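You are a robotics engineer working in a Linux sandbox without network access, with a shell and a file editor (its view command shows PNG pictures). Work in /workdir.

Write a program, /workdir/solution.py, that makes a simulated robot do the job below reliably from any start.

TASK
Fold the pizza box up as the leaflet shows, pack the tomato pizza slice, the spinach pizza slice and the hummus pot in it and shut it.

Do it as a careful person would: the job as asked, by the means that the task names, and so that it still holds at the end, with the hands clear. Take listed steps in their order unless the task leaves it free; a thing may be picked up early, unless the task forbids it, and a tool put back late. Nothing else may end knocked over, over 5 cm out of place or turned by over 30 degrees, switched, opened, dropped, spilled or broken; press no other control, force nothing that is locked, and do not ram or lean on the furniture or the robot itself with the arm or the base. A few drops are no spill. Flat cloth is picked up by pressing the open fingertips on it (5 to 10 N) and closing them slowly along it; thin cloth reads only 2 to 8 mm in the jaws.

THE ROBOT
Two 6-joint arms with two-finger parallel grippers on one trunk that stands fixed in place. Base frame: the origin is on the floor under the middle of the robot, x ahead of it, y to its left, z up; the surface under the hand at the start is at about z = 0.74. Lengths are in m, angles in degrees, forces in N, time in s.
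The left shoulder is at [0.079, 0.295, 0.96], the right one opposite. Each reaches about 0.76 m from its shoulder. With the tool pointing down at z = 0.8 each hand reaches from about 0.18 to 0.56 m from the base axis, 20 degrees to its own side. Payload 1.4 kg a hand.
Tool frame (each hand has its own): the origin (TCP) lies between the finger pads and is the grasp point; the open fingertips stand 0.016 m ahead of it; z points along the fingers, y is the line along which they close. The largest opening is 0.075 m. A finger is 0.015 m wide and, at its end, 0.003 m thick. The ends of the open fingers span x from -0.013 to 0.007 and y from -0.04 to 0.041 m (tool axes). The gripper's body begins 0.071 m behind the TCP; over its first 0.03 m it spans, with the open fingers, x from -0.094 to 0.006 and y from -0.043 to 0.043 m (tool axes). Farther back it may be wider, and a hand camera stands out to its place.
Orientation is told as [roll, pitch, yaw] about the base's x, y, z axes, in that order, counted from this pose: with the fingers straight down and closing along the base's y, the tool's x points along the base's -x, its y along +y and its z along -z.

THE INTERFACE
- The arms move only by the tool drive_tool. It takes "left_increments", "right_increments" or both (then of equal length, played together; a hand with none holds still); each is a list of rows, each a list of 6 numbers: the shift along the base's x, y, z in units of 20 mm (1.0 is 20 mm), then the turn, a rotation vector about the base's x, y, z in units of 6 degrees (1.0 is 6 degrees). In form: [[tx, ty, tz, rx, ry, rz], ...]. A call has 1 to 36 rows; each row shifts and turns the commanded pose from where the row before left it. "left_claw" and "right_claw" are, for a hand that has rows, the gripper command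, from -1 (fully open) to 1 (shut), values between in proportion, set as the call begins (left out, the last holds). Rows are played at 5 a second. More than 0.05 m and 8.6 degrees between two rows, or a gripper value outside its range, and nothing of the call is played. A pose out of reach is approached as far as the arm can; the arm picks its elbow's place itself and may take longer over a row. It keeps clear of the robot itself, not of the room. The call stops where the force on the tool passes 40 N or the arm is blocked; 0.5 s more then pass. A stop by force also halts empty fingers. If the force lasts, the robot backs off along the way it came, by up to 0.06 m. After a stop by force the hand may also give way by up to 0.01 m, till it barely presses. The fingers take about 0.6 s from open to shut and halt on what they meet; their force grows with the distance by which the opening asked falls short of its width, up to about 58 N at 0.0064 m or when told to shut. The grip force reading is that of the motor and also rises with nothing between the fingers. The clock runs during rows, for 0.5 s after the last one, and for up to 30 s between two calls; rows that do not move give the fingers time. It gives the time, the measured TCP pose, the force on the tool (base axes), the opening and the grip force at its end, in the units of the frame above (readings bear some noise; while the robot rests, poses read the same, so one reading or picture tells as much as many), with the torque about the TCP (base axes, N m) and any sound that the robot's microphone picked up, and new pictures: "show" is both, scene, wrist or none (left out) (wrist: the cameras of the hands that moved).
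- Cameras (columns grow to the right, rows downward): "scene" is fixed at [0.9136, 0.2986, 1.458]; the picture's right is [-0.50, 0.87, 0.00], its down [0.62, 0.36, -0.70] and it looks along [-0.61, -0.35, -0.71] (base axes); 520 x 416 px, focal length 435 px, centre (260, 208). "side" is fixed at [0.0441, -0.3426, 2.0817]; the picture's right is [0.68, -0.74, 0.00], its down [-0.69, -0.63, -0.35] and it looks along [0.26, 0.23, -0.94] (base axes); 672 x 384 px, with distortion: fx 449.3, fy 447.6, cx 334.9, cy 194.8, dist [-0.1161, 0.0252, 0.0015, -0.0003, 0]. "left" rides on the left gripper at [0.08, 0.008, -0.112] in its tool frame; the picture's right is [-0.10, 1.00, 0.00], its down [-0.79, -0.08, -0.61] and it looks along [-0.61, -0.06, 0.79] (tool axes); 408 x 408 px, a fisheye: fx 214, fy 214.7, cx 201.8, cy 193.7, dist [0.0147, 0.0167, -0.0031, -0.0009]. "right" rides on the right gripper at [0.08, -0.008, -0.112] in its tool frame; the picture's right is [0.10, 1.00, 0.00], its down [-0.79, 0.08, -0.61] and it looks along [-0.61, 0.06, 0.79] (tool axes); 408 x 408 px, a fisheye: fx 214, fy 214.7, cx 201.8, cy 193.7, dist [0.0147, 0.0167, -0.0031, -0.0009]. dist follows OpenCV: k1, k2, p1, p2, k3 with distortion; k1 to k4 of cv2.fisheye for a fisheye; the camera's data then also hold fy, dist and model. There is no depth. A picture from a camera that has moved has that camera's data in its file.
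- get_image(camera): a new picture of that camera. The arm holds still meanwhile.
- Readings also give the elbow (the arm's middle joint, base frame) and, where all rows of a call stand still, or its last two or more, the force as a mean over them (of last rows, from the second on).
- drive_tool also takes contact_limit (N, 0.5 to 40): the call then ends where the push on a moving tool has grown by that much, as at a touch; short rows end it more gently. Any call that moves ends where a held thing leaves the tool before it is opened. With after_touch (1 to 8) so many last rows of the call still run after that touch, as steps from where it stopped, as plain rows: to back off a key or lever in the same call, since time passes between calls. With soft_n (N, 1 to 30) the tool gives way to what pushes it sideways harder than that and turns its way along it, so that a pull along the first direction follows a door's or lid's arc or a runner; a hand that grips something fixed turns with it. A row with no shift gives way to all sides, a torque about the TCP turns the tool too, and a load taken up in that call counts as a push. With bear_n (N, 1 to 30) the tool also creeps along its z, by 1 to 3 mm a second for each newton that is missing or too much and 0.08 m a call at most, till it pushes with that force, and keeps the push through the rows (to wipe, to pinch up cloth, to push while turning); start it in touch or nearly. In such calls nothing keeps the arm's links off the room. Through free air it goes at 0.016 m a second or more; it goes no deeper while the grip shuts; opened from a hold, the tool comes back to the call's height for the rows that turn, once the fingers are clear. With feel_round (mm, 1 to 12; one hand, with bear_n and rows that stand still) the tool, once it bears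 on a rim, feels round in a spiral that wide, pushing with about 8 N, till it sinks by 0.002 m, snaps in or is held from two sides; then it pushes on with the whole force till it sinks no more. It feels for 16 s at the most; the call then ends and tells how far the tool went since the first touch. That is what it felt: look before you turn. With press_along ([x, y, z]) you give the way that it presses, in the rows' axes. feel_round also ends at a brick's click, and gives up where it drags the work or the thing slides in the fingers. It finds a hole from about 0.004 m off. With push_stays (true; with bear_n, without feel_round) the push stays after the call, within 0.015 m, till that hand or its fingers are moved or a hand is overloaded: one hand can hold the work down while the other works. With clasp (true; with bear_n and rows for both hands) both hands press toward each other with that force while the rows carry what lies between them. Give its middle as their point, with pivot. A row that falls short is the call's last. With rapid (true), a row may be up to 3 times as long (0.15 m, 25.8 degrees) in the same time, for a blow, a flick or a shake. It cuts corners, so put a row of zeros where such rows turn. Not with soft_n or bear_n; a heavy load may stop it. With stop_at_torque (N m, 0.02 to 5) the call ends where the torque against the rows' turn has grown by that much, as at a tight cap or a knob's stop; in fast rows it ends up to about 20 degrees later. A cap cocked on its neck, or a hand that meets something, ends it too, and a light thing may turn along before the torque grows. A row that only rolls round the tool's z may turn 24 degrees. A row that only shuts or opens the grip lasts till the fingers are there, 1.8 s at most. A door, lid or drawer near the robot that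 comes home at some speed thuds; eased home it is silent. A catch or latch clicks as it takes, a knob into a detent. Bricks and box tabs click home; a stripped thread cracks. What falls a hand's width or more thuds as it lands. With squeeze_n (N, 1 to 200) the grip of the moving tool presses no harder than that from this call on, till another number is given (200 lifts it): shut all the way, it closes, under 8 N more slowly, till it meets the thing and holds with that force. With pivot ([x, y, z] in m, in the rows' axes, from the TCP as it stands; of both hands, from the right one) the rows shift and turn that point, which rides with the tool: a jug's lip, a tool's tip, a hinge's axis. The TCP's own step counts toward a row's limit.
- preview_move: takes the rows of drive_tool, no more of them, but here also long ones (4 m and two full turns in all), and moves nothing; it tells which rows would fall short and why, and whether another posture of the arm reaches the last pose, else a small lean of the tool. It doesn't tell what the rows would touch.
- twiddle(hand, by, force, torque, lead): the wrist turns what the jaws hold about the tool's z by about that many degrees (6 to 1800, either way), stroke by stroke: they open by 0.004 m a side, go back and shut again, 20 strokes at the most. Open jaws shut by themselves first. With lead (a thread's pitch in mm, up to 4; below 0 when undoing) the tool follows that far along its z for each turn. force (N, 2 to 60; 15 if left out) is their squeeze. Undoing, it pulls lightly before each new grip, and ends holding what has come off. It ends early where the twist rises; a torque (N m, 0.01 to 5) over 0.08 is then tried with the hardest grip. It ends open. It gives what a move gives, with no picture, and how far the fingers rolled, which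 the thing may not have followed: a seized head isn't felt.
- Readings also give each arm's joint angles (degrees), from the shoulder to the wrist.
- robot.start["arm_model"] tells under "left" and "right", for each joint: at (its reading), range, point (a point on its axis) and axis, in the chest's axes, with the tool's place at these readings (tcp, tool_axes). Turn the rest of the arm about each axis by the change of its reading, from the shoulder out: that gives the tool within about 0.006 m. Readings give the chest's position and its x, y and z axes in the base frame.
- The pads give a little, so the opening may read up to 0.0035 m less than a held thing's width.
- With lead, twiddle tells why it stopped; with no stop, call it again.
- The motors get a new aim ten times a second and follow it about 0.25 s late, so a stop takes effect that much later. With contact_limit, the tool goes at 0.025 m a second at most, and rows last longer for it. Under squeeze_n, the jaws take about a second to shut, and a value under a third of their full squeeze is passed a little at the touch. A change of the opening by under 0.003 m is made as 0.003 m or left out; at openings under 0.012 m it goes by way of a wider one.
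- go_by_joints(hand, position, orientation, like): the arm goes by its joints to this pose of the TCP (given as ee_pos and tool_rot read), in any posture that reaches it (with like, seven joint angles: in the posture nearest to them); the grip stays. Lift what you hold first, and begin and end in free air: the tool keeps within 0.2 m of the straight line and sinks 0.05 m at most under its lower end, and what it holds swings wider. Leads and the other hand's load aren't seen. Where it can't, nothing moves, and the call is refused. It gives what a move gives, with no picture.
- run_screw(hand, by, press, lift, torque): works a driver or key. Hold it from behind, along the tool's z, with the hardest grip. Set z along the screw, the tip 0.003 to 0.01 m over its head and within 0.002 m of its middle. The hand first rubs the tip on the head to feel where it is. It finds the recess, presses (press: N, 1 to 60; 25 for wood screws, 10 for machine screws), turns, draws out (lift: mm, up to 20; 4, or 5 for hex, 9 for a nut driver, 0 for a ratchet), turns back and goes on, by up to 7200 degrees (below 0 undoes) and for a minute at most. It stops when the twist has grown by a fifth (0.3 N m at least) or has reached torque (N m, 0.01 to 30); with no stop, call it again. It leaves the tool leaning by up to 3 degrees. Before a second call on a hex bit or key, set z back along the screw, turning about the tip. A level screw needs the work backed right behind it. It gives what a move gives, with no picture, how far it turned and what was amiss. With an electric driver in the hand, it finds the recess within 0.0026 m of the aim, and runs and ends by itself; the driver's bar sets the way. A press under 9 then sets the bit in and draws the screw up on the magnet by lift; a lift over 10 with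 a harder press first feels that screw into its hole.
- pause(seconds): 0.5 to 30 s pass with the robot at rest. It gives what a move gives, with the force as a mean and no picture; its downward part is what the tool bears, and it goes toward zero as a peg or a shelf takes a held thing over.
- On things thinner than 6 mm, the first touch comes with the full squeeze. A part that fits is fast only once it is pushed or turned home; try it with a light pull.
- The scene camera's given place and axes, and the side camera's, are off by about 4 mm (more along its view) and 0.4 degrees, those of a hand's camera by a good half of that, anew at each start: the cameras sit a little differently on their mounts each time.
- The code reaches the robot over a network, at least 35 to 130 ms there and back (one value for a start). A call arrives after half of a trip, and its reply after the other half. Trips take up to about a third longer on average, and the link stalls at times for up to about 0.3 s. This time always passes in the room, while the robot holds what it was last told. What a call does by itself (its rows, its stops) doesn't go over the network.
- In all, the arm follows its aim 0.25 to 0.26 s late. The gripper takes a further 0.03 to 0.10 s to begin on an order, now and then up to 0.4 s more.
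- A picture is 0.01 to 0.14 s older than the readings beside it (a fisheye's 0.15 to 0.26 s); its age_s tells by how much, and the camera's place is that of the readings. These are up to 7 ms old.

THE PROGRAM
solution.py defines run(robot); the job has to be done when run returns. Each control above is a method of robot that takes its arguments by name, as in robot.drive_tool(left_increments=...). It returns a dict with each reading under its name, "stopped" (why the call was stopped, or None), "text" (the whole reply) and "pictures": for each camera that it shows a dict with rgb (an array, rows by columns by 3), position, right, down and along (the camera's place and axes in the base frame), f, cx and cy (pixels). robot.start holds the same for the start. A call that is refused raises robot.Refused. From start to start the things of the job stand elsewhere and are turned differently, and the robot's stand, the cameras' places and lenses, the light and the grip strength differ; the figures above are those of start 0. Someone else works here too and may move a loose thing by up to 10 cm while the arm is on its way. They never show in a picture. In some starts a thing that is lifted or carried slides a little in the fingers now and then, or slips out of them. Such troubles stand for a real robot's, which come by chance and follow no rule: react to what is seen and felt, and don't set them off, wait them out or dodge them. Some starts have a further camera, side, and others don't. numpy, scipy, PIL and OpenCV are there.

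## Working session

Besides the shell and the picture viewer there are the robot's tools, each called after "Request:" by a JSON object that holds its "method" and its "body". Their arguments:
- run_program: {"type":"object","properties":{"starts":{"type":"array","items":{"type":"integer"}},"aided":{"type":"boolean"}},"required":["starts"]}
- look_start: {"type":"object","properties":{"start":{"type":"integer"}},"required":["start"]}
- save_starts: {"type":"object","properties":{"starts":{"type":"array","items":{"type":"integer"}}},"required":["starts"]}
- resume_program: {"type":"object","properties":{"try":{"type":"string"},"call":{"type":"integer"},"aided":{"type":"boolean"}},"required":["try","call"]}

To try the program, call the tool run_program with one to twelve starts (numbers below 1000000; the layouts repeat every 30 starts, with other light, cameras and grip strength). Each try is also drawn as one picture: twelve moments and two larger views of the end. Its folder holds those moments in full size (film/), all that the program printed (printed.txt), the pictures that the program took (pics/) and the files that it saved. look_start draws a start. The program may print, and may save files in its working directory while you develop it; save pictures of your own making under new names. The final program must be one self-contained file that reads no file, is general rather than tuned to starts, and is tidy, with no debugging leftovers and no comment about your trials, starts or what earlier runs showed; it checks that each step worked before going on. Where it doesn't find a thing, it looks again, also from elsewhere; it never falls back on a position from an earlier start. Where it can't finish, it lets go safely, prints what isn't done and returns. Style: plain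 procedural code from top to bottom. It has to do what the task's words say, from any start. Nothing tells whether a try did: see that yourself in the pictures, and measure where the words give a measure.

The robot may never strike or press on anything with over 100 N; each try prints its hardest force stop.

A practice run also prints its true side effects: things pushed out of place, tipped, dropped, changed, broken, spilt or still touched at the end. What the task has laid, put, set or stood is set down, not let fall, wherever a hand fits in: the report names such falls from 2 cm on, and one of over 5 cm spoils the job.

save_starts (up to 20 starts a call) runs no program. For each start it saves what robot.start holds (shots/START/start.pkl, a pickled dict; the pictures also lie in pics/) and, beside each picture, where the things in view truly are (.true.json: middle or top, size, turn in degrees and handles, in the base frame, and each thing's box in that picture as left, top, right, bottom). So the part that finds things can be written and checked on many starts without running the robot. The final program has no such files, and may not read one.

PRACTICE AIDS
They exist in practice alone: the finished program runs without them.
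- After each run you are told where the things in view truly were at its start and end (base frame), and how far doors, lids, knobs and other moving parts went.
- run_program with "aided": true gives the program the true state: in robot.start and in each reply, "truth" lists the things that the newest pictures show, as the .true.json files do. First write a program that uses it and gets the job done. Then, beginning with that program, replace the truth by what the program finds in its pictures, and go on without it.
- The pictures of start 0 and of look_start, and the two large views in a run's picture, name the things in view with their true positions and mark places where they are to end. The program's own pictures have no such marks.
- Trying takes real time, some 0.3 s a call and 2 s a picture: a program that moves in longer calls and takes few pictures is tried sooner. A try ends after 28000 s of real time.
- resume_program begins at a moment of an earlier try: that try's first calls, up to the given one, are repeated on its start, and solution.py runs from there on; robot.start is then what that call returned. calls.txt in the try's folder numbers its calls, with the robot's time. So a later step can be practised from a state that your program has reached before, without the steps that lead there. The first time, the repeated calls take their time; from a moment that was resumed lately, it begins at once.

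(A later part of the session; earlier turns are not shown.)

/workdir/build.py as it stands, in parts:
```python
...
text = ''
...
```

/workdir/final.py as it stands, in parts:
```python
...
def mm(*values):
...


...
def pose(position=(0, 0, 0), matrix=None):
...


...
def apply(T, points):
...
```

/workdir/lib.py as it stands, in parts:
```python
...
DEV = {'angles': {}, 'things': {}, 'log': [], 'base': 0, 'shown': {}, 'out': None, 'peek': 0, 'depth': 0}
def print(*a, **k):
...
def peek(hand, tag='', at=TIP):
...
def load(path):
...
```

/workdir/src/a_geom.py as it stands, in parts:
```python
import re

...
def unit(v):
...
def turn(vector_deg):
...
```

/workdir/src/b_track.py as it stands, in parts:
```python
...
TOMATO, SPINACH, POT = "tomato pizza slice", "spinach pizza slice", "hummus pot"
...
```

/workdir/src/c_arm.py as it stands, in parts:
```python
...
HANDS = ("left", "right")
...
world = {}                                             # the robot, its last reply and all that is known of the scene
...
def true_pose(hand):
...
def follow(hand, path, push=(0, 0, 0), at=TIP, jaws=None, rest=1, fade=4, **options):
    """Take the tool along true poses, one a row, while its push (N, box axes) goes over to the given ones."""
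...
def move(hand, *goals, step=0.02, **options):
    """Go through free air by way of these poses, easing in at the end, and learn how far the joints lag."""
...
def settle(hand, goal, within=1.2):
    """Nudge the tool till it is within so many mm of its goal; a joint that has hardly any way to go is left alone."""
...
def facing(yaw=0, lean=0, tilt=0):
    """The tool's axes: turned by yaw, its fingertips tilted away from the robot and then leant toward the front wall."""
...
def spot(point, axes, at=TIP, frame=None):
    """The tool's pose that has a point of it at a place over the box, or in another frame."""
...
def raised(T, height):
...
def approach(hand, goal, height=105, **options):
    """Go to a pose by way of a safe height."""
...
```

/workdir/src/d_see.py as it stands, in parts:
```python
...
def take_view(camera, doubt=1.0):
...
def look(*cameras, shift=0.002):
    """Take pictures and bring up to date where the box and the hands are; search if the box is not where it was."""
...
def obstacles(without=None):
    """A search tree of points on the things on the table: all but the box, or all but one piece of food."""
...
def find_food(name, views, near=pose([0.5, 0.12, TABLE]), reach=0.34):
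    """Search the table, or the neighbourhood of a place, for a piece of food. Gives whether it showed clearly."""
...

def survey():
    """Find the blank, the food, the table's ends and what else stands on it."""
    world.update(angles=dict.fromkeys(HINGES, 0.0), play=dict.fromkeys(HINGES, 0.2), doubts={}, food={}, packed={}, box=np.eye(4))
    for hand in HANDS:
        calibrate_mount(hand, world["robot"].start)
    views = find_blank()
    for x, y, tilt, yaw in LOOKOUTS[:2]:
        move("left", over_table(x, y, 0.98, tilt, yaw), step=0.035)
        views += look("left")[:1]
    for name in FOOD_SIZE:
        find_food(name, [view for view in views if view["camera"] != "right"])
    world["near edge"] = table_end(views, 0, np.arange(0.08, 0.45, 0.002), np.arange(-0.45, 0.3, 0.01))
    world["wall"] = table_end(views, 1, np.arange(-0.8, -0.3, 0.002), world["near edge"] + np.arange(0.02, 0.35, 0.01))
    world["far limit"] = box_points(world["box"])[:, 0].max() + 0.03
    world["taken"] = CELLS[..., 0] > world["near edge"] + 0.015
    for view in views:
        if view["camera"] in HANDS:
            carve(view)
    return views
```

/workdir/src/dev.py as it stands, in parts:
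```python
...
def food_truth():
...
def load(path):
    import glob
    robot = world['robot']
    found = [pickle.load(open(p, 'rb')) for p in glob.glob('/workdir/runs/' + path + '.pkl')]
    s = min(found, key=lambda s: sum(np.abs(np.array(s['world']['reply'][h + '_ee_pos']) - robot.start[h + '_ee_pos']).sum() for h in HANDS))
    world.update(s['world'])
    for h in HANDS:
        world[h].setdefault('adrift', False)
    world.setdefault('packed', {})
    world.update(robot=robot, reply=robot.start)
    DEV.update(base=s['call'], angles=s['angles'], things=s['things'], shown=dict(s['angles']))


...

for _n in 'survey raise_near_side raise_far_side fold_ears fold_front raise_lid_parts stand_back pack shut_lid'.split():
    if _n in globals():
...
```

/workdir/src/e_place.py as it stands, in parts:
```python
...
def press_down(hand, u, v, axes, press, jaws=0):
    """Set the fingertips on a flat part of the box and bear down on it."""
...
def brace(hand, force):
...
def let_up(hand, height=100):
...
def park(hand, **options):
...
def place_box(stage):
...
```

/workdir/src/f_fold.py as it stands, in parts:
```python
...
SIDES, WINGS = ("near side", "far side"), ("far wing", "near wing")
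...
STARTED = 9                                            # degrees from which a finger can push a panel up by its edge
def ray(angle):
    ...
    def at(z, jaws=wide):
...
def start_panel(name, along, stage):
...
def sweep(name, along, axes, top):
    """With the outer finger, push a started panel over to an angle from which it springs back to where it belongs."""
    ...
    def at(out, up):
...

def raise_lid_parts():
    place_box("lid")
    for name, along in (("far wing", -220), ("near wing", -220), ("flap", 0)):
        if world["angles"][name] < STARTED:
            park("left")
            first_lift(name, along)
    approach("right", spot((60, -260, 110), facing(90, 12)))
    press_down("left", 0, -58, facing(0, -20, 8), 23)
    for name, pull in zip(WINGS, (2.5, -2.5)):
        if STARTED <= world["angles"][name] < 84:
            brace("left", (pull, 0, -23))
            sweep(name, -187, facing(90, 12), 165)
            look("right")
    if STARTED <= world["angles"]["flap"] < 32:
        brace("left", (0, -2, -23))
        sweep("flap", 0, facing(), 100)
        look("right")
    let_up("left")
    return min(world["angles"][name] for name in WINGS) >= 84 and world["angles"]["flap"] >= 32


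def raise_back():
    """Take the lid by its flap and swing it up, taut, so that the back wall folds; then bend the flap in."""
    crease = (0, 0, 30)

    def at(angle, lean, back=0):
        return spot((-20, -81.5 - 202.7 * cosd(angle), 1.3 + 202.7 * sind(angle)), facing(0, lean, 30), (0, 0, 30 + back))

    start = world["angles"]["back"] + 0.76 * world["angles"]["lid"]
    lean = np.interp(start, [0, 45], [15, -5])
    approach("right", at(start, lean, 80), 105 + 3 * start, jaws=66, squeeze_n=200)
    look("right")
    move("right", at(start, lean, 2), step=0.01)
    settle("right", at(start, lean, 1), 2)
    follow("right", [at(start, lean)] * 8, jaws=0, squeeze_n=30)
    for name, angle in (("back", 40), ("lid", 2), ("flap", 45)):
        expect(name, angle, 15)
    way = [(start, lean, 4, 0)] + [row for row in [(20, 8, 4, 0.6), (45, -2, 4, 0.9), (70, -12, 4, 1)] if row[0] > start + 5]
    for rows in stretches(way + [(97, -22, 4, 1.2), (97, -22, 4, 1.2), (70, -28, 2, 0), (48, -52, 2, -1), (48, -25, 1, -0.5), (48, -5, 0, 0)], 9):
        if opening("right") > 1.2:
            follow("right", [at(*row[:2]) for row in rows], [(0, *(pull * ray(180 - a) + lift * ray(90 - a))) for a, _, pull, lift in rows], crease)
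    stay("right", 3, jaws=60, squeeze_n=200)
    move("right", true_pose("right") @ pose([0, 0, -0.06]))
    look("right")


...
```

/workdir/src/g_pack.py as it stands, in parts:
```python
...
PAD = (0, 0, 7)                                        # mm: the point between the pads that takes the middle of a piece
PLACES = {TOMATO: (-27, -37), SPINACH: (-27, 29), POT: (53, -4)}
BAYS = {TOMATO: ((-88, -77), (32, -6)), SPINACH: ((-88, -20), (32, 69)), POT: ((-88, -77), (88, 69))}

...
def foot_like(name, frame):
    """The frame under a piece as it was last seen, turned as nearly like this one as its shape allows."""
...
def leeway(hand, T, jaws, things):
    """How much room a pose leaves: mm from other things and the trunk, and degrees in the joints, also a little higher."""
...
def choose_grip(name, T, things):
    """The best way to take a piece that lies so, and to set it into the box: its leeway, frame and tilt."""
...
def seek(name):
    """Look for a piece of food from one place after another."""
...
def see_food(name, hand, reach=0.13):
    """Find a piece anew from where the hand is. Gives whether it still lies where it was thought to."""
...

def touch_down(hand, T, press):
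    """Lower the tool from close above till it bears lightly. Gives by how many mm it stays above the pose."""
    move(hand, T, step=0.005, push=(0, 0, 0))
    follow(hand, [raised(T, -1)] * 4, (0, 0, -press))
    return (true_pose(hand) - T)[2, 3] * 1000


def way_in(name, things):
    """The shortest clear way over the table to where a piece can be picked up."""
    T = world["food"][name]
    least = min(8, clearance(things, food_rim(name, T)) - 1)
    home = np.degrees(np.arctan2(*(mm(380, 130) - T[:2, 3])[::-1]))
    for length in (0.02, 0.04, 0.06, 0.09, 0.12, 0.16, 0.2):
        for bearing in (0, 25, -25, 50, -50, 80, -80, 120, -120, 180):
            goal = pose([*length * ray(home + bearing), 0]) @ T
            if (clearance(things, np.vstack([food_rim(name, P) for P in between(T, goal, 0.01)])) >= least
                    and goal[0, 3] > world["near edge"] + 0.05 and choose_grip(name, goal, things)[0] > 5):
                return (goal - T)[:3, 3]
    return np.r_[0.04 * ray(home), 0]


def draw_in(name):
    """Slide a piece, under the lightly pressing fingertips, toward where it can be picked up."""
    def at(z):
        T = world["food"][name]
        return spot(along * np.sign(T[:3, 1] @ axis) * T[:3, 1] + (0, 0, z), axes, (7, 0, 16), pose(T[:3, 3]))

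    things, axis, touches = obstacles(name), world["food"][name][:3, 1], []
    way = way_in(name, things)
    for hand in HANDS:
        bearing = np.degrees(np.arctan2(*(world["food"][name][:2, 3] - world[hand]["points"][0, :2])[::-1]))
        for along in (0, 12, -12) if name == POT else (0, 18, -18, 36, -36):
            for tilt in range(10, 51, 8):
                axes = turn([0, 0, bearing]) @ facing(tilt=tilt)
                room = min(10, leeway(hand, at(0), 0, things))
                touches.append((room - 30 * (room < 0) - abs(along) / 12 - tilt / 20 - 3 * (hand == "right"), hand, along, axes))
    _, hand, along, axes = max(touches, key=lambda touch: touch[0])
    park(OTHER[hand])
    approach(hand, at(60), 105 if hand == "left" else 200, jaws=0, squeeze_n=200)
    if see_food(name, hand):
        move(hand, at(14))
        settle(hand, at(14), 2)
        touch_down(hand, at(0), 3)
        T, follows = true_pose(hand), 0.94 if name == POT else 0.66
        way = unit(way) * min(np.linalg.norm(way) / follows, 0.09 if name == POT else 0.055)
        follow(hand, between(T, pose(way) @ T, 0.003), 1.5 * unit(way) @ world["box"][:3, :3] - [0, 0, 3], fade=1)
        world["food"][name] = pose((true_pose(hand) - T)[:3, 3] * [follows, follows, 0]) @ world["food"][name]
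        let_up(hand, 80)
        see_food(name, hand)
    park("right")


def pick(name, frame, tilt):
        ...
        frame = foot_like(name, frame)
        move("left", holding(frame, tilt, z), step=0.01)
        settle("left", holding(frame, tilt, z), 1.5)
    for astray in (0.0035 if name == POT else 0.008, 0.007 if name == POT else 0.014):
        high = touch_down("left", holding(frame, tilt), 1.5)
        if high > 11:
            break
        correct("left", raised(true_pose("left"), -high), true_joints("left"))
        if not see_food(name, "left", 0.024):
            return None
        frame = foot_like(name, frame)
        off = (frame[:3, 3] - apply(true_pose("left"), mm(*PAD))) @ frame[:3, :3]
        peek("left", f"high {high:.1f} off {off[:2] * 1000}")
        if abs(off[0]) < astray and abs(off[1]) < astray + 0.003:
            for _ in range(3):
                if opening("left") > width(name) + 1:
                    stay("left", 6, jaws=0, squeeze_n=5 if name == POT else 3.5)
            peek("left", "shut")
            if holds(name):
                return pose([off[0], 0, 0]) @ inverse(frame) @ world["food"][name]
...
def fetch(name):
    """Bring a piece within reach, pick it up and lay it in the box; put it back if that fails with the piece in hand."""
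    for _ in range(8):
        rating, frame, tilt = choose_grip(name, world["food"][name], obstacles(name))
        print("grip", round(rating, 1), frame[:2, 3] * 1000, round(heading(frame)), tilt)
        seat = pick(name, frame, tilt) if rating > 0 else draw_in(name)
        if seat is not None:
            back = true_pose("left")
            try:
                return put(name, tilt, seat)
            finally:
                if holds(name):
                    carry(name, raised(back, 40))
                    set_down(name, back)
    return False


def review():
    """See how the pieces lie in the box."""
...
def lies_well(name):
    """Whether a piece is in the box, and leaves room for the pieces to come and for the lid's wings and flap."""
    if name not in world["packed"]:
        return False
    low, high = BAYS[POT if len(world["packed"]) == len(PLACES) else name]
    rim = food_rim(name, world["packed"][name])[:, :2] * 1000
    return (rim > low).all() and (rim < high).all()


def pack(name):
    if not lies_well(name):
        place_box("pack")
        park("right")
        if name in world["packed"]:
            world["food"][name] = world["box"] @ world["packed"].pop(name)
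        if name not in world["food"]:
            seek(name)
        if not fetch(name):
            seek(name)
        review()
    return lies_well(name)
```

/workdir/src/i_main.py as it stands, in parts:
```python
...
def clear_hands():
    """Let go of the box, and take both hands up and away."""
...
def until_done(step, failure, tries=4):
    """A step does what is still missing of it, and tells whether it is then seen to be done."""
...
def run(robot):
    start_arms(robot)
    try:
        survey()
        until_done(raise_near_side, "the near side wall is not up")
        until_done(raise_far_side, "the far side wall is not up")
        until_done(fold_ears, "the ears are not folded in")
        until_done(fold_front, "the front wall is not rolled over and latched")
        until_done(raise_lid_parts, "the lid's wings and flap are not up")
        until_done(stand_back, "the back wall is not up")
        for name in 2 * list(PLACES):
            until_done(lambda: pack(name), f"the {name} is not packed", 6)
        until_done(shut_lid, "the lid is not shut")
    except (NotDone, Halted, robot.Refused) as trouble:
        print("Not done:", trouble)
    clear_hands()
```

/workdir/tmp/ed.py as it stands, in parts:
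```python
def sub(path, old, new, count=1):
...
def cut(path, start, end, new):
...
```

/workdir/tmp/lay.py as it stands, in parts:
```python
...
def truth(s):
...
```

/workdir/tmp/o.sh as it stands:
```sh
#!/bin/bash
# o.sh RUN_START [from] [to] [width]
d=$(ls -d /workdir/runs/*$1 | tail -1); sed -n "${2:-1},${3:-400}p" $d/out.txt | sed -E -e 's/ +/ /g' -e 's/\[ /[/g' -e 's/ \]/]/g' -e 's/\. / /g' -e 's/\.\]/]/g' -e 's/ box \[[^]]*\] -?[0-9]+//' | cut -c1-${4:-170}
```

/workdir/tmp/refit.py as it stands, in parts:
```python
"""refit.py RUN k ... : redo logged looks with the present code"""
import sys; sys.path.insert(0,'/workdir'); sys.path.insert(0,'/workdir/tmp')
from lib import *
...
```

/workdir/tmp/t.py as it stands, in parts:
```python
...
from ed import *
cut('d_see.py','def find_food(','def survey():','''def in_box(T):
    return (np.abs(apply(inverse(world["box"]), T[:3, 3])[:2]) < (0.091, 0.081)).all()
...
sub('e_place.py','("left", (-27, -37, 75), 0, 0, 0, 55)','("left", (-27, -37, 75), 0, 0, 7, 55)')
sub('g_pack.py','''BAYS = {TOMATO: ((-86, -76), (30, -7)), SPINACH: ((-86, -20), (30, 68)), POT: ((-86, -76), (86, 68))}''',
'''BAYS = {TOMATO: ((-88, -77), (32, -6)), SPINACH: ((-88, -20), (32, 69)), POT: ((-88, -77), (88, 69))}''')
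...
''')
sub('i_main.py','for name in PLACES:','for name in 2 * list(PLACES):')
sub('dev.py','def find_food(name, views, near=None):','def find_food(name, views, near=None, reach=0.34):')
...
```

```bash
cd /workdir && cat tmp/ed.py; grep -c "start_panel" src/f_fold.py; grep -n "near wing\"" src/e_place.py
```

```text
def sub(path, old, new, count=1):
    path='/workdir/src/'+path if '/' not in path else path
    s=open(path).read()
    assert old in s, (path, old[:70])
    open(path,'w').write(s.replace(old,new,count))
def cut(path, start, end, new):
    path='/workdir/src/'+path
    s=open(path).read()
    a=s.index(start); b=s.index(end,a) if end else len(s)
    open(path,'w').write(s[:a]+new+s[b:])
2
71:    "near wing": ((0.38, -0.05, 6), (-104, -220), [
```

```bash
cd /workdir && python3 - <<'EOF'
import sys
sys.path.insert(0,'/workdir/tmp')
from ed import sub, cut
cut('f_fold.py','def raise_lid_parts():','def raise_back():','''def raise_lid_parts():
    for name, along, stage in (("near wing", -220, "near wing"), ("far wing", -220, "lid"), ("flap", 0, "lid")):
        start_panel(name, along, stage)
    place_box("lid")
    approach("right", spot((60, -260, 110), facing(90, 12)))
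    press_down("left", 0, -58, facing(0, -20), 26)
    for name, pull in zip(WINGS, (2.5, -2.5)):
        if STARTED <= world["angles"][name] < 84:
            brace("left", (pull, 0, -26))
            sweep(name, -187, facing(90, 12), 165)
            look("right", shift=0.004)
    if STARTED <= world["angles"]["flap"] < 32:
        brace("left", (0, -2, -26))
        sweep("flap", 0, facing(), 100)
        look("right", shift=0.004)
    let_up("left")
    return min(world["angles"][name] for name in WINGS) >= 84 and world["angles"]["flap"] >= 32


''')
# packing
cut('g_pack.py','def touch_down(hand, T, press):','def way_in(','''def touch_down(hand, T, press):
    """Lower the tool from close above till it bears lightly. Gives by how many mm it stays above the pose."""
    move(hand, T, step=0.005, push=(0, 0, 0))
    high = (true_pose(hand) - T)[2, 3] * 1000
    for _ in range(4):
        follow(hand, [raised(T, high - z) for z in (1, 2, 2, 2)], (0, 0, -press))
        before, high = high, (true_pose(hand) - T)[2, 3] * 1000
        if before - high < 3:
            break
    print(f"touch {high:.1f} after {_ + 1}")
    return high


''')
sub('src/g_pack.py','''        if not see_food(name, "left", 0.024):
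            return None
        frame = foot_like(name, frame)
        off =''','''        find_food(name, [take_view("left")], world["food"][name], 0.024)
        frame = foot_like(name, frame)
        off =''')
sub('src/g_pack.py','''    for _ in range(8):
        rating, frame, tilt = choose_grip(name, world["food"][name], obstacles(name))''','''    for attempt in range(8):
        rating, frame, tilt = choose_grip(name, world["food"][name], obstacles(name))''')
sub('src/g_pack.py','''        move(hand, at(14))
        settle(hand, at(14), 2)
        touch_down(hand, at(0), 3)
''','''        move(hand, at(14))
        settle(hand, at(14), 2)
        peek(hand, f"above {hand} along {along} way {way * 1000} tip {apply(true_pose(hand), mm(7, 0, 16)) * 1000} true {DEV['things'].get(name, {}).get('centre')}")
        touch_down(hand, at(0), 3)
        peek(hand, f"down tip {apply(true_pose(hand), mm(7, 0, 16)) * 1000}")
''')
sub('src/g_pack.py','''        let_up(hand, 80)
''','''        peek(hand, f"dragged tip {apply(true_pose(hand), mm(7, 0, 16)) * 1000} true {DEV['things'].get(name, {}).get('centre')}")
        let_up(hand, 80)
''')
EOF
./build.py - <<'EOF'
load('087_start7/09_pack*')
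DEV['peek']=1
for k in range(2):
    draw_in(SPINACH)
EOF
```

```text
2134 lines
```

Request:
{"method": "resume_program", "body": {"try": "087_start7", "call": 575, "aided": true}}

```text
start 7: the program ran to its end; ended at 1206 s after 32 calls; force stops 0; side effects: none; picture: runs/098_start7/film.png
truly, at the start (base frame, m): pizza box middle [0.459, -0.171, 0.741], turned 160.0 degrees; tomato pizza slice middle [0.36, 0.145, 0.748], turned -29.0 degrees; pizza box inside top [0.458, -0.173, 0.743], turned 160.0 degrees; spinach pizza slice middle [0.687, 0.049, 0.748], turned 29.0 degrees; hummus pot middle [0.591, 0.056, 0.75], turned -96.0 degrees; burner body middle [0.513, 0.48, 0.788], turned -90.0 degrees; pizza box right side middle [0.349, -0.132, 0.741], turned to 0.0 degrees (shut 90.0, open 0.0); small flame crown middle [0.348, 0.312, 0.75], turned -90.0 degrees; pizza box right back ear middle [0.314, -0.232, 0.741], turned to 0.0 degrees (shut 90.0, open 0.0); pizza box right front ear middle [0.385, -0.031, 0.741], turned to -0.0 degrees (shut 90.0, open 0.0); enamel ring middle [0.458, 0.277, 0.747], turned -90.0 degrees; pizza box back wall middle [0.423, -0.271, 0.741], turned to -0.0 degrees (shut 90.0, open 0.0); small enamel disc middle [0.348, 0.24, 0.747], turned -90.0 degrees; pizza box right lid wing middle [0.288, -0.334, 0.741], turned to 0.0 degrees (shut 90.0, open 0.0); pizza box front wall middle [0.494, -0.071, 0.741], turned to -0.0 degrees (shut 90.0, open 0.0); pizza box wall top middle [0.504, -0.045, 0.741], turned to -0.0 degrees (shut 90.0, open 0.0)
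truly, at the end (base frame, m): pizza box middle [0.373, -0.052, 0.741], turned -173.0 degrees; tomato pizza slice middle [0.353, -0.097, 0.751], turned -82.0 degrees; pizza box inside top [0.374, -0.054, 0.743], turned -173.0 degrees; spinach pizza slice middle [0.687, 0.049, 0.748], turned 29.0 degrees; hummus pot middle [0.591, 0.056, 0.75], turned -96.0 degrees; pan support middle [0.538, 0.137, 0.78], turned 71.0 degrees; pizza box lid flap middle [0.404, -0.29, 0.89], turned to 44.1 degrees (shut 90.0, open 0.0); pizza box right lid wing middle [0.298, -0.234, 0.836], turned to 55.1 degrees (shut 90.0, open 0.0); pan support middle [0.494, 0.152, 0.781], turned 71.0 degrees; pizza box lid middle [0.396, -0.229, 0.822], turned to -0.0 degrees (shut 90.0, open 0.0); pizza box left side middle [0.465, -0.041, 0.766], turned to 88.8 degrees (shut 90.0, open 0.0); drying block middle [0.48, 0.172, 0.752], turned -109.0 degrees; pan support middle [0.453, 0.166, 0.781], turned 71.0 degrees; large flame crown middle [0.602, 0.277, 0.75], turned -90.0 degrees; pizza box left lid wing middle [0.482, -0.208, 0.838], turned to 86.7 degrees (shut 90.0, open 0.0); pizza box right back ear middle [0.32, -0.14, 0.766], turned to 85.4 degrees (shut 90.0, open 0.0)
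truly, parts that move: pizza box right side turns from 90 (shut) to 0 (open) degrees: 0 at the start, 0 to 90.1 on the way, 89.4 at the end; pizza box right back ear turns from 90 (shut) to 0 (open) degrees: 0 at the start, 0 to 90 on the way, 85.4 at the end; pizza box right front ear turns from 90 (shut) to 0 (open) degrees: -0 at the start, -0 to 89.6 on the way, 89.6 at the end; pizza box back wall turns from 90 (shut) to 0 (open) degrees: -0 at the start, -0.1 to 90.5 on the way, 39.7 at the end; pizza box right lid wing turns from 90 (shut) to 0 (open) degrees: 0 at the start, 0 to 101.5 on the way, 55.1 at the end; pizza box front wall turns from 90 (shut) to 0 (open) degrees: -0 at the start, -0 to 89.5 on the way, 89.5 at the end; pizza box wall top turns from 90 (shut) to 0 (open) degrees: -0 at the start, -0 to 81.8 on the way, 81.8 at the end; pizza box inner wall turns from 90 (shut) to 0 (open) degrees: 97.4 at the start, 97.3 to 97.4 on the way, 97.3 at the end
```

```bash
cd /workdir && tmp/o.sh 098_start7 1 60 220; ls runs/098_start7/pics | head -30
```

```text
> draw_in spinach pizza slice
 (box [373 -52] 7) above left along 0 way [-38.8 9.8 0] tip [690.5 55.5 800.7] true [0.687, 0.049, 0.748] l at [325 64.3 66.2] F [0 0 0] w 0.0/37 
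 touch 45.2 after 1
 down tip [689.3 57.2 801.4] l at [324.1 66.2 66.9] F [0 0 -3] w 0.0/37 
 dragged tip [635.1 68.8 794] true [0.687, 0.049, 0.748] l at [272 84.8 59.5] F [-1.4 0.6 -3] w 0.0/37 
> draw_in spinach pizza slice
 above left along -18 way [-39 8.7 0] tip [705.5 45.8 798.6] true [0.687, 0.049, 0.748] l at [338.6 52.8 64.1] F [0 0 0] w 0.0/37 
 touch 40.1 after 1
 down tip [700.4 46.8 796.2] l at [333.8 54.4 61.5] F [0 0 -3] w 0.0/37 
 dragged tip [639.5 57.5 777.1] true [0.687, 0.049, 0.748] l at [275.1 72.8 42.3] F [-1.4 0.5 -3] w 0.0/37 
end: call 607 t 1205.7 real 29 s cpu 7 s
632_left.json
632_left.png
634_left.json
634_left.png
640_left.json
640_left.png
643_left.json
643_left.png
645_left.json
645_left.png
648_left.json
648_left.png
650_left.json
650_left.png
656_left.json
656_left.png
660_left.json
660_left.png
662_left.json
662_left.png
665_left.json
665_left.png
```

View /workdir/runs/098_start7/film.png

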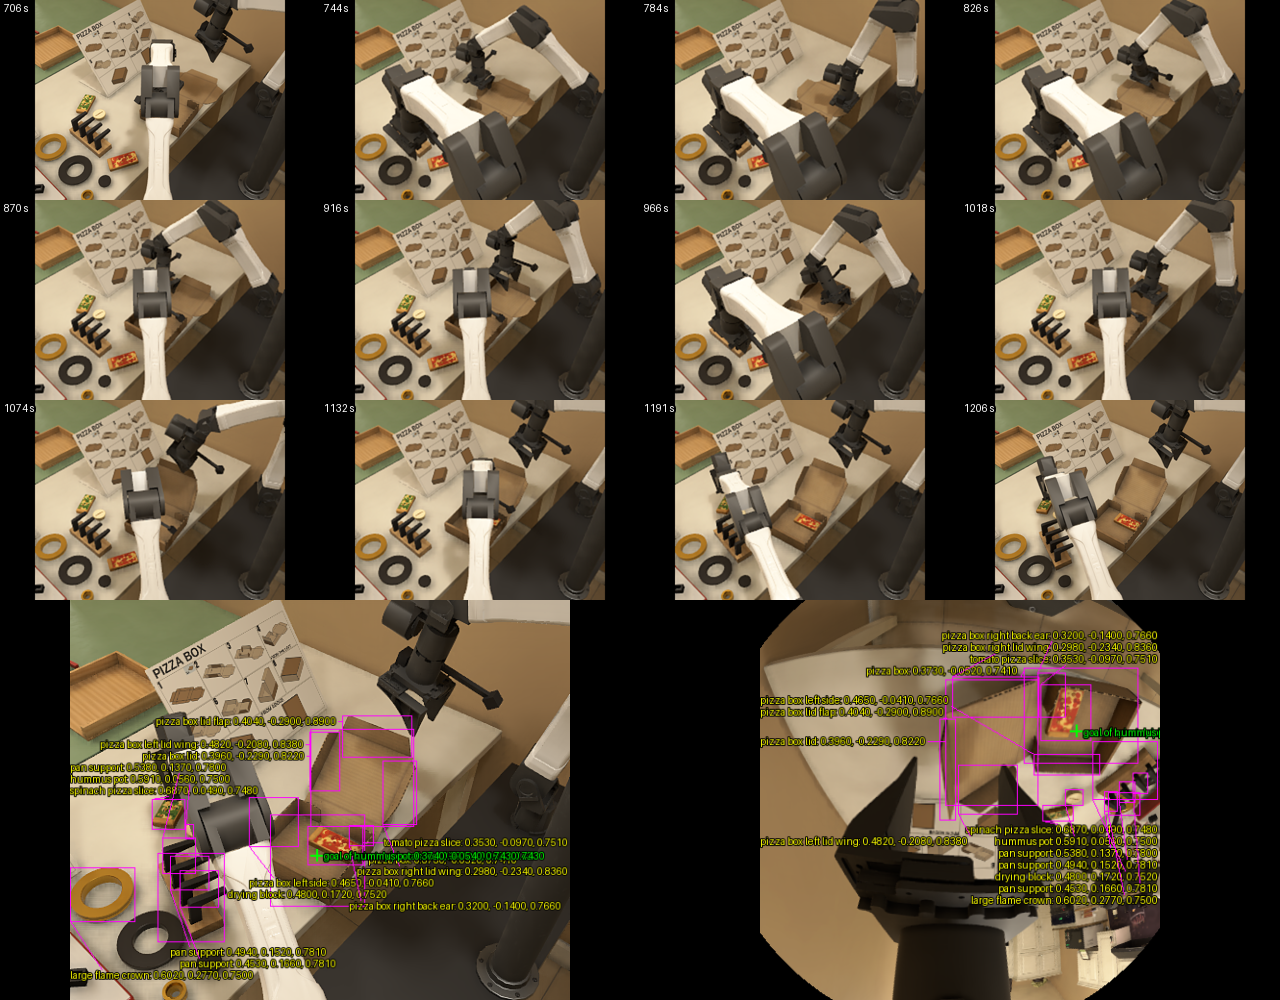

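```bash
cd /workdir && for k in $(seq 0 29); do echo -n "$k:$(ls -d runs/*_start$k/01_survey.pkl 2>/dev/null | tail -1 | cut -c6-8) "; done; ls tmp/*.py
```

```text
0:087 1:087 2:087 3:087 4:087 5:087 6:087 7:087 8: 9: 10:072 11: 12: 13: 14:072 15: 16: 17: 18: 19: 20: 21: 22: 23: 24: 25: 26: 27: 28: 29: tmp/blk.py
tmp/calib.py
tmp/chain.py
tmp/coll.py
tmp/dr.py
tmp/earchk.py
tmp/earchk2.py
tmp/earchk3.py
tmp/ed.py
tmp/fe.py
tmp/flatfit.py
tmp/flexfit.py
tmp/food0.py
tmp/food1.py
tmp/frontchk.py
tmp/geo.py
tmp/hmap.py
tmp/init.py
tmp/lag.py
tmp/lag2.py
tmp/lag3.py
tmp/lag4.py
tmp/lay.py
tmp/logs.py
tmp/maps.py
tmp/mont.py
tmp/mount.py
tmp/mount2.py
tmp/mount3.py
tmp/mount4.py
tmp/ortho.py
tmp/plan.py
tmp/plan2.py
tmp/pot.py
tmp/pot2.py
tmp/pot3.py
tmp/pv.py
tmp/reach.py
tmp/reach2.py
tmp/refit.py
tmp/shape.py
tmp/show.py
tmp/sl.py
tmp/t.py
tmp/t1.py
tmp/t2.py
tmp/tips.py
tmp/trk.py
tmp/trk2.py
tmp/trk3.py
tmp/wingchk.py
```

```bash
cd /workdir && head -30 tmp/plan2.py; ls -d runs/*_start29 runs/*_start18; ls runs/*_start29
```

```text
import sys; sys.path.insert(0,'/workdir')
from lib import *
sys.path.insert(0,'/workdir/tmp')
from lay import truth
class R: pass
poses=[("right", (-121, 0, 0), 90, 0, 0, 62), ("right", (-110, 0, 20), 90, 0, -42, 50),("right", (-118, -35, 0), 90, 28, 0, 75),("right", (-90, -35, 20), 90, 28, 0, 75),
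 ("right",(-91,0,30),90,0,0,0),
 ("left", (10, 50, 3), 0, -35, 0, 0),("left", (10, 50, 3), 0, -35, 10, 0),("left", (-20, 70, 3), 0, -35, 10, 0),("left", (-20, 110, 3), 0, -35, 10, 0), ("left", (-20, 110, 95), 0, -35, 10, 0)]
for s in range(30):
    r=R(); r.start=pickle.load(open(f'/workdir/shots/{s}/start.pkl','rb')); start_arms(r)
    d=truth(s); b=d['pizza box']
    B=pose([*b['centre'][:2],TABLE],turn([0,0,b['yaw']-180]))
    print(f"{s:2d} ({b['centre'][0]:.2f} {b['centre'][1]:.2f} {heading(B):3.0f})", ' '.join(f"{joint_room(h, spot(p, facing(y,l,t), frame=B)):4.0f}" for h,p,y,l,t,j in poses), np.round(world['left']['points'][0],3))ls: cannot access 'runs/*_start29': No such file or directory
ls: cannot access 'runs/*_start18': No such file or directory
ls: cannot access 'runs/*_start29': No such file or directory
```

```bash
cd /workdir && python3 - <<'EOF'
import sys
sys.path.insert(0,'/workdir/tmp')
from ed import sub, cut
sub('g_pack.py','''BAYS = {TOMATO: ((-88, -77), (32, -6)), SPINACH: ((-88, -20), (32, 69)), POT: ((-88, -77), (88, 69))}''',
'''BAYS = {TOMATO: ((-88, -77), (32, -6)), SPINACH: ((-88, -20), (32, 69)), POT: ((20, -77), (88, 69)), "all": ((-88, -77), (88, 69))}''')
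sub('g_pack.py','BAYS[POT if len','BAYS["all" if len')
sub('g_pack.py','''"""The shortest clear way over the table to where a piece can be picked up."""''','''"""The shortest clear way over the table to where a piece can be picked up, or None."""''')
sub('g_pack.py','''    return np.r_[0.04 * ray(home), 0]
''','''    return None
''')
sub('g_pack.py','''axes, (7, 0, 16), pose(T[:3, 3]))''','''axes, (7 * (axes[2, 0] < -0.1), 0, 16), pose(T[:3, 3]))''')
cut('g_pack.py','''    way = way_in(name, things)
''','''    _, hand, along, axes = max(''','''    way = way_in(name, things)
    way = 0.03 * unit((HOME - world["food"][name][:3, 3]) * [1, 1, 0]) if way is None else way
    for hand in HANDS:
        bearing = np.degrees(np.arctan2(*(world["food"][name][:2, 3] - world[hand]["points"][0, :2])[::-1]))
        for along, tilt, spin in product((0, 12, -12) if name == POT else (0, 18, -18, 36, -36), range(10, 51, 8), (0, 90, -90)):
            axes = turn([0, 0, bearing]) @ facing(tilt=tilt) @ turn([0, 0, spin])
            room = min(10, leeway(hand, at(0), 0, things), leeway(hand, pose(way) @ at(0), 0, things) + 4)
            touches.append((room - 30 * (room < 0) - abs(along) / 12 - tilt / 20 - abs(spin) / 45 - 3 * (hand == "right"), hand, along, axes))
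''')
sub('g_pack.py','''(mm(380, 130) - T[:2, 3])[::-1]''','''(HOME - T[:3, 3])[1::-1]''')
sub('g_pack.py','''PLACES = {TOMATO''','''HOME = mm(380, 130, 740)                               # where the left hand picks things up most easily
PLACES = {TOMATO''')
sub('g_pack.py','''if rating > 0 else draw_in(name)''','''if rating > 0 and attempt % 4 < 3 else draw_in(name)''')
cut('g_pack.py','def pack(name):',None,'''def hemmed_in(name):
    if name not in world["food"]:
        return False
    things = obstacles(name)
    return choose_grip(name, world["food"][name], things)[0] <= 0 and way_in(name, things) is None


def unpacked():
    return [name for name in PLACES if not lies_well(name)]


def pack_next():
    """Pack the first piece that is missing, unless another has to go out of its way first."""
    place_box("pack")
    park("right")
    name = min(unpacked(), key=lambda name: world["attempts"].count(name) // 2 + hemmed_in(name))
    world["attempts"].append(name)
    if name in world["packed"]:
        world["food"][name] = world["box"] @ world["packed"].pop(name)
    if name not in world["food"]:
        seek(name)
    if not fetch(name):
        seek(name)
    review()
    return not unpacked()
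''')
sub('d_see.py','food={}, packed={}, box=np.eye(4))','food={}, packed={}, attempts=[], box=np.eye(4))')
sub('i_main.py','''        for name in 2 * list(PLACES):
            until_done(lambda: pack(name), f"the {name} is not packed", 6)
''','''        until_done(pack_next, "not all of the food is packed", 12)
''')
sub('dev.py',"stand_back pack shut_lid","stand_back pack_next shut_lid")
sub('dev.py',"    world.setdefault('packed', {})\n","    world.setdefault('packed', {})\n    world.setdefault('attempts', [])\n")
open('tmp/all.txt','w').write('''try:
    survey()
    for step in (raise_near_side, raise_far_side, fold_ears, fold_front, raise_lid_parts, stand_back):
        until_done(step, step.__name__, 3)
    until_done(pack_next, "pack", 6)
    print(food_truth())
    until_done(shut_lid, "lid", 3)
    print("ALL DONE", food_truth())
except NotDone as e:
    print("NOT DONE", e)
clear_hands()
''')
EOF
head -12 src/a_geom.py; sed -i 's/^import re$/import re\nfrom itertools import product/' src/a_geom.py; ./build.py - <<'EOF'
load('087_start7/09_pack*')
until_done(pack_next, "pack", 4)
print(food_truth())
EOF
```

```text
import re

import numpy as np
import cv2
from scipy.optimize import lsq_linear
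from scipy.spatial import cKDTree
from scipy.spatial.transform import Rotation


# ---------------------------------------------------------------- poses

def unit(v):
2148 lines
```

Request:
{"method": "resume_program", "body": {"try": "087_start7", "call": 575, "aided": true}}

```text
start 7: the program ran to its end; ended at 1675 s after 295 calls; force stops 0; side effects: none; picture: runs/099_start7/film.png
truly, at the start (base frame, m): pizza box middle [0.459, -0.171, 0.741], turned 160.0 degrees; tomato pizza slice middle [0.36, 0.145, 0.748], turned -29.0 degrees; pizza box inside top [0.458, -0.173, 0.743], turned 160.0 degrees; spinach pizza slice middle [0.687, 0.049, 0.748], turned 29.0 degrees; hummus pot middle [0.591, 0.056, 0.75], turned -96.0 degrees; burner body middle [0.513, 0.48, 0.788], turned -90.0 degrees; pizza box right side middle [0.349, -0.132, 0.741], turned to 0.0 degrees (shut 90.0, open 0.0); small flame crown middle [0.348, 0.312, 0.75], turned -90.0 degrees; pizza box right back ear middle [0.314, -0.232, 0.741], turned to 0.0 degrees (shut 90.0, open 0.0); pizza box right front ear middle [0.385, -0.031, 0.741], turned to -0.0 degrees (shut 90.0, open 0.0); enamel ring middle [0.458, 0.277, 0.747], turned -90.0 degrees; pizza box back wall middle [0.423, -0.271, 0.741], turned to -0.0 degrees (shut 90.0, open 0.0); small enamel disc middle [0.348, 0.24, 0.747], turned -90.0 degrees; pizza box right lid wing middle [0.288, -0.334, 0.741], turned to 0.0 degrees (shut 90.0, open 0.0); pizza box front wall middle [0.494, -0.071, 0.741], turned to -0.0 degrees (shut 90.0, open 0.0); pizza box wall top middle [0.504, -0.045, 0.741], turned to -0.0 degrees (shut 90.0, open 0.0)
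truly, at the end (base frame, m): pizza box middle [0.377, -0.025, 0.741], turned -177.0 degrees; tomato pizza slice middle [0.353, -0.069, 0.751], turned -87.0 degrees; pizza box inside top [0.377, -0.027, 0.743], turned -177.0 degrees; spinach pizza slice middle [0.35, -0.001, 0.751], turned 93.0 degrees; hummus pot middle [0.442, -0.036, 0.753], turned -55.0 degrees; pizza box wall top middle [0.373, 0.053, 0.791], turned to 81.8 degrees (shut 90.0, open 0.0); pizza box inner wall middle [0.373, 0.049, 0.767], turned to 97.3 degrees (shut 90.0, open 0.0); pizza box right side middle [0.286, -0.031, 0.766], turned to 89.3 degrees (shut 90.0, open 0.0); pizza box front wall middle [0.372, 0.056, 0.766], turned to 89.5 degrees (shut 90.0, open 0.0); pizza box right back ear middle [0.318, -0.11, 0.766], turned to 84.8 degrees (shut 90.0, open 0.0); pizza box right front ear middle [0.31, 0.049, 0.766], turned to 89.6 degrees (shut 90.0, open 0.0); pizza box lid flap middle [0.392, -0.274, 0.88], turned to 43.9 degrees (shut 90.0, open 0.0); pizza box left side middle [0.469, -0.02, 0.766], turned to 88.8 degrees (shut 90.0, open 0.0); pizza box left back ear middle [0.447, -0.102, 0.767], turned to 84.1 degrees (shut 90.0, open 0.0); pizza box back wall middle [0.383, -0.127, 0.756], turned to 36.5 degrees (shut 90.0, open 0.0); pizza box right lid wing middle [0.29, -0.208, 0.83], turned to 54.9 degrees (shut 90.0, open 0.0)
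truly, parts that move: pizza box right side turns from 90 (shut) to 0 (open) degrees: 0 at the start, 0 to 89.4 on the way, 89.3 at the end; pizza box right back ear turns from 90 (shut) to 0 (open) degrees: 0 at the start, 0 to 85.4 on the way, 84.8 at the end; pizza box right front ear turns from 90 (shut) to 0 (open) degrees: -0 at the start, -0 to 89.6 on the way, 89.6 at the end; pizza box back wall turns from 90 (shut) to 0 (open) degrees: -0 at the start, -0 to 39.7 on the way, 36.5 at the end; pizza box right lid wing turns from 90 (shut) to 0 (open) degrees: 0 at the start, 0 to 55.1 on the way, 54.9 at the end; pizza box front wall turns from 90 (shut) to 0 (open) degrees: -0 at the start, -0 to 89.5 on the way, 89.5 at the end; pizza box wall top turns from 90 (shut) to 0 (open) degrees: -0 at the start, -0 to 81.8 on the way, 81.8 at the end; pizza box inner wall turns from 90 (shut) to 0 (open) degrees: 97.3 at the start, 97.3 to 97.3 on the way, 97.3 at the end
```

```bash
cd /workdir && tmp/o.sh 099_start7 1 80 200
```

```text
> pack_next 
 > fetch hummus pot
 grip 6.1 [597.2 55.7] -15 31
 > pick hummus pot 31
 touch 12.9 after 1
 grip 8.4 [597.2 67.8] -60 31
 > pick hummus pot 31
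 food#3 hummus 0.15 MISSED err [-9 31]
 food#4 hummus 0.35 MISSED err [54 -42]
 food#5 hummus 0.99 err [4 2]
 grip 13.3 [595.5 57.7] -15 27
 > pick hummus pot 27
 touch 12.2 after 1
 grip 14.9 [596.7 65.5] -15 27
 > draw_in hummus pot
 (box [373 -52] 7) above left along 12 way [-19.2 5.7 0] tip [595.7 80.2 776.7] true [0.591, 0.056, 0.75] l at [235.4 100.2 40.7] F [0 0 0] w 0.0/37 
 touch 1.1 after 1
 down tip [595.3 80 762.1] l at [235 100 26] F [0 0 -3] w 0.0/37 
 dragged tip [572.5 82.5 762.4] true [0.57, 0.062, 0.75] l at [212.8 105.5 26.4] F [-1.4 0.6 -3] w 0.0/38 
 grip 16.1 [574.7 69.5] -60 27
 > pick hummus pot 27
 food#10 hummus 0.32 MISSED err [-109 44]
 food#11 hummus 1.06 err [5 1]
 grip 16.7 [575.2 63] -30 23
 > pick hummus pot 23
 touch 8.3 after 1
 food#14 hummus 0.56 err [-9 23]
 high 8.3 off [-19.7 8.9] l at [209.7 90.9 1.8] F [0 0 -1.5] w 69.9/0 
 touch 1.8 after 1
 food#15 hummus 0.50 MISSED err [-4 17]
 high 1.8 off [-0.4 1.1] l at [199.1 108.9 1.7] F [0 0 -1.5] w 69.9/0 
 shut l at [202.8 108.6 3] F [0 0 0] w 49.5/7 
 > put hummus pot 23
 look#0 left 0.86 corr [2 -4 8] err [9 1] 0.3 OFF {nw: 90/55}
 in hand [6.6 1.5] 0.53 was -0.4 to 55.0 -2.0
 touch 9.8 after 1
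 set 9.8 l at [51.2 -2.2 14.1] F [0 0 -1.5] w 49.5/6 
 look#1 left 0.87 corr [0 3 -1] err [7 2] 0.0 OFF {nw: 89/55}
 t [-25.1 -41.1] -90
 h [64.6 -1.1] 30
saved 01_pack_next at call 671 t 1307.6
> pack_next 
 > fetch spinach pizza slice
 grip -93.0 [689.7 51.9] 118 0
 > draw_in spinach pizza slice
 above left along 0 way [-157.1 -30.1 0] tip [692.6 72.5 771.9] true [0.687, 0.049, 0.748] l at [320.9 76.3 32] F [0 0 0] w 0.0/40 
 touch -3.5 after 2
 down tip [692 72.7 752.5] l at [320.4 76.6 12.5] F [0 0 -3] w 0.0/41 
 dragged tip [638.8 61.8 755.3] true [0.639, 0.044, 0.747] l at [266.2 72.3 15.3] F [-1.5 -0.1 -3] w 0.0/40 
 grip -93.0 [645.8 54.1] 121 0
 > draw_in spinach pizza slice
 above left along -18 way [-38.5 11 0] tip [651.9 44.3 773.4] true [0.639, 0.044, 0.748] l at [284.9 56.9 38.1] F [0 0 0] w 0.0/40 
 touch 16.3 after 1
 down tip [652.5 43.6 772.4] l at [285.4 56.2 37.2] F [0 0 -3] w 0.0/40 
 dragged tip [599.6 50.5 779.6] true [0.639, 0.044, 0.748] l at [233.8 69.6 44.5] F [-1.4 0.6 -3] w 0.0/40 
 grip -93.0 [642.5 59.3] 119 0
 > draw_in spinach pizza slice
 above left along 0 way [-38.6 10.4 0] tip [640.1 60.7 775.1] true [0.639, 0.044, 0.748] l at [275.3 74.7 39.8] F [0 0 0] w 0.0/41 
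 touch 19.4 after 1
 down tip [642.8 60 775.4] l at [277.8 73.7 40.2] F [0 0 -3] w 0.0/40 
 dragged tip [595.6 72.7 777.8] true [0.639, 0.044, 0.748] l at [232.4 92.2 42.7] F [-1.4 0.6 -3] w 0.0/40 
 grip -93.0 [641.5 58.3] 119 0
 > draw_in spinach pizza slice
 above left along 0 way [-38.6 10.6 0] tip [641.4 63.6 770.8] true [0.639, 0.044, 0.748] l at [276.9 77.4 35.5] F [0 0 0] w 0.0/41 
 touch -6.4 after 2
 down tip [638.9 62.5 749.5] l at [274.3 76.6 14.2] F [0 0 -3] w 0.0/40 
 dragged tip [594.6 74.2 754.3] true [0.617, 0.052, 0.748] l at [231.7 93.7 19.2] F [-1.4 0.6 -3] w 0.0/40 
 food#25 spinac 0.42 MISSED err [43 1] -90
 food#26 spinac 0.76 err [11 -4] -178
 grip -93.0 [627.8 48.5] -57 0
 > draw_in spinach pizza slice
 grip 10.0 [618.6 67.6] -59 35
 > pick spinach pizza slice 35
 touch -2.5 after 1
 high -2.5 off [0.3 -2.7] l at [252.7 91.8 2.7] F [0 0 -1.5] w 65.8/0 
 shut l at [255.4 92.4 3.1] F [0 0 0] w 42.6/2 
 > put spinach pizza slice 35
 look#2 left 0.87 corr [-1 -0 -1] err [7 1] 0.4 OFF {nw: 89/55}
 in hand [2.4 -3.1] 0.07 was 0.3 to -27.0 29.0
 touch 1.9 after 1
```

```bash
cd /workdir && tmp/o.sh 099_start7 80 120 200; cat > tmp/omap.py <<'EOF'
import sys; sys.path.insert(0,'/workdir')
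from lib import *
import glob
p=glob.glob('/workdir/runs/'+sys.argv[1]+'.pkl')[0]
s=pickle.load(open(p,'rb')); world.update(s['world'])
for n,t in s['things'].items():
    if 'pizza box' not in n: print(n, t.get('centre'), t.get('size'), t.get('yaw'))
pts=obstacles().data
H=np.zeros((65,44),int)
for x,y,z in pts:
    i,j=int(round((x-0.15)/0.01)),int(round((y-0.06)/0.01))
    if 0<=i<65 and 0<=j<44: H[i,j]=max(H[i,j],int((z-0.74)*100+0.5))
for i in range(55,15,-1):
    print(f'{0.15+i*0.01:.2f}', ''.join('.' if h<=0 else str(min(h,9)) for h in H[i,::-1]))
EOF
python3 tmp/omap.py '099_start7/01_pack*'
```

```text
 touch 1.9 after 1
 set 1.9 l at [-22 29.6 7.2] F [0 0 -1.5] w 42.6/3 
 look#3 left 0.79 corr [-0 1 4] err [7 -2] 0.5 OFF {nw: 89/55}
 t [-23.8 -36.4] -90
 s [-12.2 31] 91
 h [67.7 2.1] 30
saved 02_pack_next at call 754 t 1481.9
> pack_next 
 > fetch hummus pot
 grip 3.8 [447.7 -41.8] -7 23
 > pick hummus pot 23
 touch 4.7 after 1
 (box [385 -49] 4) high 4.7 off [-6.9 -3.9] l at [75 -2.9 4.3] F [0 0 -1.5] w 69.5/0 {back: 37}
 touch -0.2 after 1
 food#37 hummus 0.52 MISSED err [11 -3]
 high -0.2 off [-1 0.4] l at [68.2 -5.6 4.3] F [0 0 -1.5] w 69.5/0 
 shut l at [69.6 -5.9 5.7] F [0 0 0] w 51.1/6 
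 > put hummus pot 23
 look#4 left 0.69 corr [-1 -1 1] err [-5 -3] 3.5 OFF {nw: 89/55}
 in hand [7.7 -0] 0.77 was -1.0 to 56.0 -2.0
 touch 13.3 after 1
 set 13.3 l at [54.2 -3.2 17.7] F [0 0 -1.5] w 51.1/6 
 touch 13.6 after 1
 set 13.6 l at [55.7 -3.1 18] F [0 0 -1.5] w 51.1/7 
 touch 13.8 after 1
 set 13.8 l at [50.8 -2.8 18.1] F [0 0 -1.5] w 51.1/7 
 touch -0.5 after 1
 set -0.5 l at [70.9 -8.1 5.2] F [0 0 -1.5] w 51.1/7 
 food#38 hummus 0.66 err [-54 -92]
 look#5 left 0.82 corr [-4 1 5] err [-2 -3] 2.4 OFF {nw: 87/55}
 t [-26.1 -38.2] -89
 s [-11.7 29.5] 90
saved 03_pack_next at call 825 t 1595.6
> pack_next 
 station pack 0.380 -0.025 6 cost 0, here 44
 > carry_box 
 look#6 right 0.86 corr [-4 -3 -2] err [2 -3] 1.5 OFF {nw: 87/55}
 look#7 right,scene,side 0.89 corr [3 4 -2] err [6 -0] -0.4 OFF {nw: 86/55}
 > fetch spinach pizza slice
 grip 1.1 [369.2 1.7] 3 7
 > pick spinach pizza slice 7
tomato pizza slice [0.353, -0.097, 0.751] [0.048, 0.104, 0.016] -82.0
spinach pizza slice [0.687, 0.049, 0.748] [0.048, 0.104, 0.016] 29.0
hummus pot [0.437, -0.046, 0.753] [0.052, 0.052, 0.021] -59.0
burner body [0.513, 0.48, 0.788] [0.23, 0.295, 0.096] -90.0
small flame crown [0.348, 0.312, 0.75] [0.038, 0.038, 0.02] -90.0
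enamel ring [0.458, 0.277, 0.747] [0.114, 0.114, 0.015] -90.0
small enamel disc [0.348, 0.24, 0.747] [0.042, 0.042, 0.015] -90.0
pan support [0.459, 0.144, 0.78] [0.068, 0.012, 0.074] 90.0
drying block [0.525, 0.158, 0.752] [0.06, 0.176, 0.024] -90.0
leaflet [0.759, -0.244, 0.873] [0.42, 0.193, 0.265] -86.0
large flame crown [0.602, 0.277, 0.75] [0.112, 0.112, 0.021] -90.0
0.70 ........................................2222
0.69 ......................................22222.
0.68 ......................................222...
0.67 .......................................22222
0.66 .......................................22222
0.65 ...................11...................222.
0.64 ..................1122..................2...
0.63 .................12222......................
0.62 .................1222.......................
0.61 .................222............11..........
0.60 .................22.............122.........
0.59 .................22.............45541.......
0.58 .................222............55541.......
0.57 ..................222...........55421.......
0.56 ...................2666111......55521.......
0.55 ....................666111......46666.......
0.54 ................................46666.......
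0.53 ................................46642.......
0.52 ................................15542.......
0.51 ................................25552.......
0.50 .......................11.......25552.......
0.49 ....................111111......22552.......
0.48 .................1111111111.....22444.......
0.47 .................1221....11.....44444.......
0.46 .................122............44444.......
0.45 .................11.............44466.......
0.44 .................22.............44466.......
0.43 .................221........................
0.42 ..................111.......................
0.41 ...................11.......................
0.40 ............................................
0.39 ............................................
0.38 11.11......11...............................
0.37 11.11......11...............................
0.36 ............................................
0.35 .................22.....1111................
0.34 .................22.....1221................
0.33 .........................221................
0.32 ............................................
0.31 ............................................
```

```bash
cd /workdir && cat tmp/lay.py | head -20; python3 - <<'EOF'
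import sys; sys.path.insert(0,'/workdir/tmp')
import io, contextlib
with contextlib.redirect_stdout(io.StringIO()):
    from lay import truth
import numpy as np, cv2
img=np.full((5*210,6*230,3),255,np.uint8)
for s in range(30):
    d=truth(s)
    ox,oy=(s%6)*230,(s//6)*210
    def P(p): return (int(ox+ (0.55-p[1])*250), int(oy+(0.9-p[0])*290))
    cv2.rectangle(img,(ox,oy),(ox+229,oy+209),(200,200,200))
    cv2.putText(img,str(s),(ox+3,oy+14),0,0.5,(0,0,0))
    for n,t in d.items():
        if 'size' not in t or 'centre' not in t or n.startswith('pizza box ') or n=='leaflet': continue
        c=np.array(t['centre']); sz=np.array(t['size']); a=np.radians(t.get('yaw',0))
        R=np.array([[np.cos(a),-np.sin(a)],[np.sin(a),np.cos(a)]])
        pts=[P(c[:2]+R@(sz[:2]/2*k)) for k in ((1,1),(1,-1),(-1,-1),(-1,1))]
        col={'tomato pizza slice':(0,0,255),'spinach pizza slice':(0,160,0),'hummus pot':(0,180,220),'pizza box':(60,110,160)}.get(n,(0,0,0) if c[2]+sz[2]/2>0.78 else (170,170,170))
        cv2.polylines(img,[np.array(pts)],True,col,2 if 'slice' in n or 'pot' in n else 1)
    for r in (0.5,0.6):
        pts=[P((0.06+r*np.cos(a),0.3+r*np.sin(a))) for a in np.radians(np.arange(-70,20,3))]
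        cv2.polylines(img,[np.array(pts)],False,(255,200,200),1)
cv2.imwrite('/workdir/tmp/m.png',img)
EOF
```

```text
import json,glob,numpy as np
def truth(s):
    d={}
    for f in sorted(glob.glob(f'/workdir/shots/{s}/pics/*.true.json')):
        j=json.load(open(f))
        for t in (j if isinstance(j,list) else j['things']):
            if t['name']=='leaflet' and t['centre'][1]>0.3: continue
            d.setdefault(t['name'],t)
    return d
if __name__=='__main__':
  for s in range(30):
    d=truth(s); b=d['pizza box']; g=lambda n:(d[n]['centre'][:2],int(d[n]['yaw'])) if n in d else None
    print(s,b['centre'][:2],int((b['yaw'])%360-180),'leaf',g('leaflet'),'T',g('tomato pizza slice'),'S',g('spinach pizza slice'),'H',g('hummus pot')[0] if g('hummus pot') else None,'rack',g('drying block'))
```

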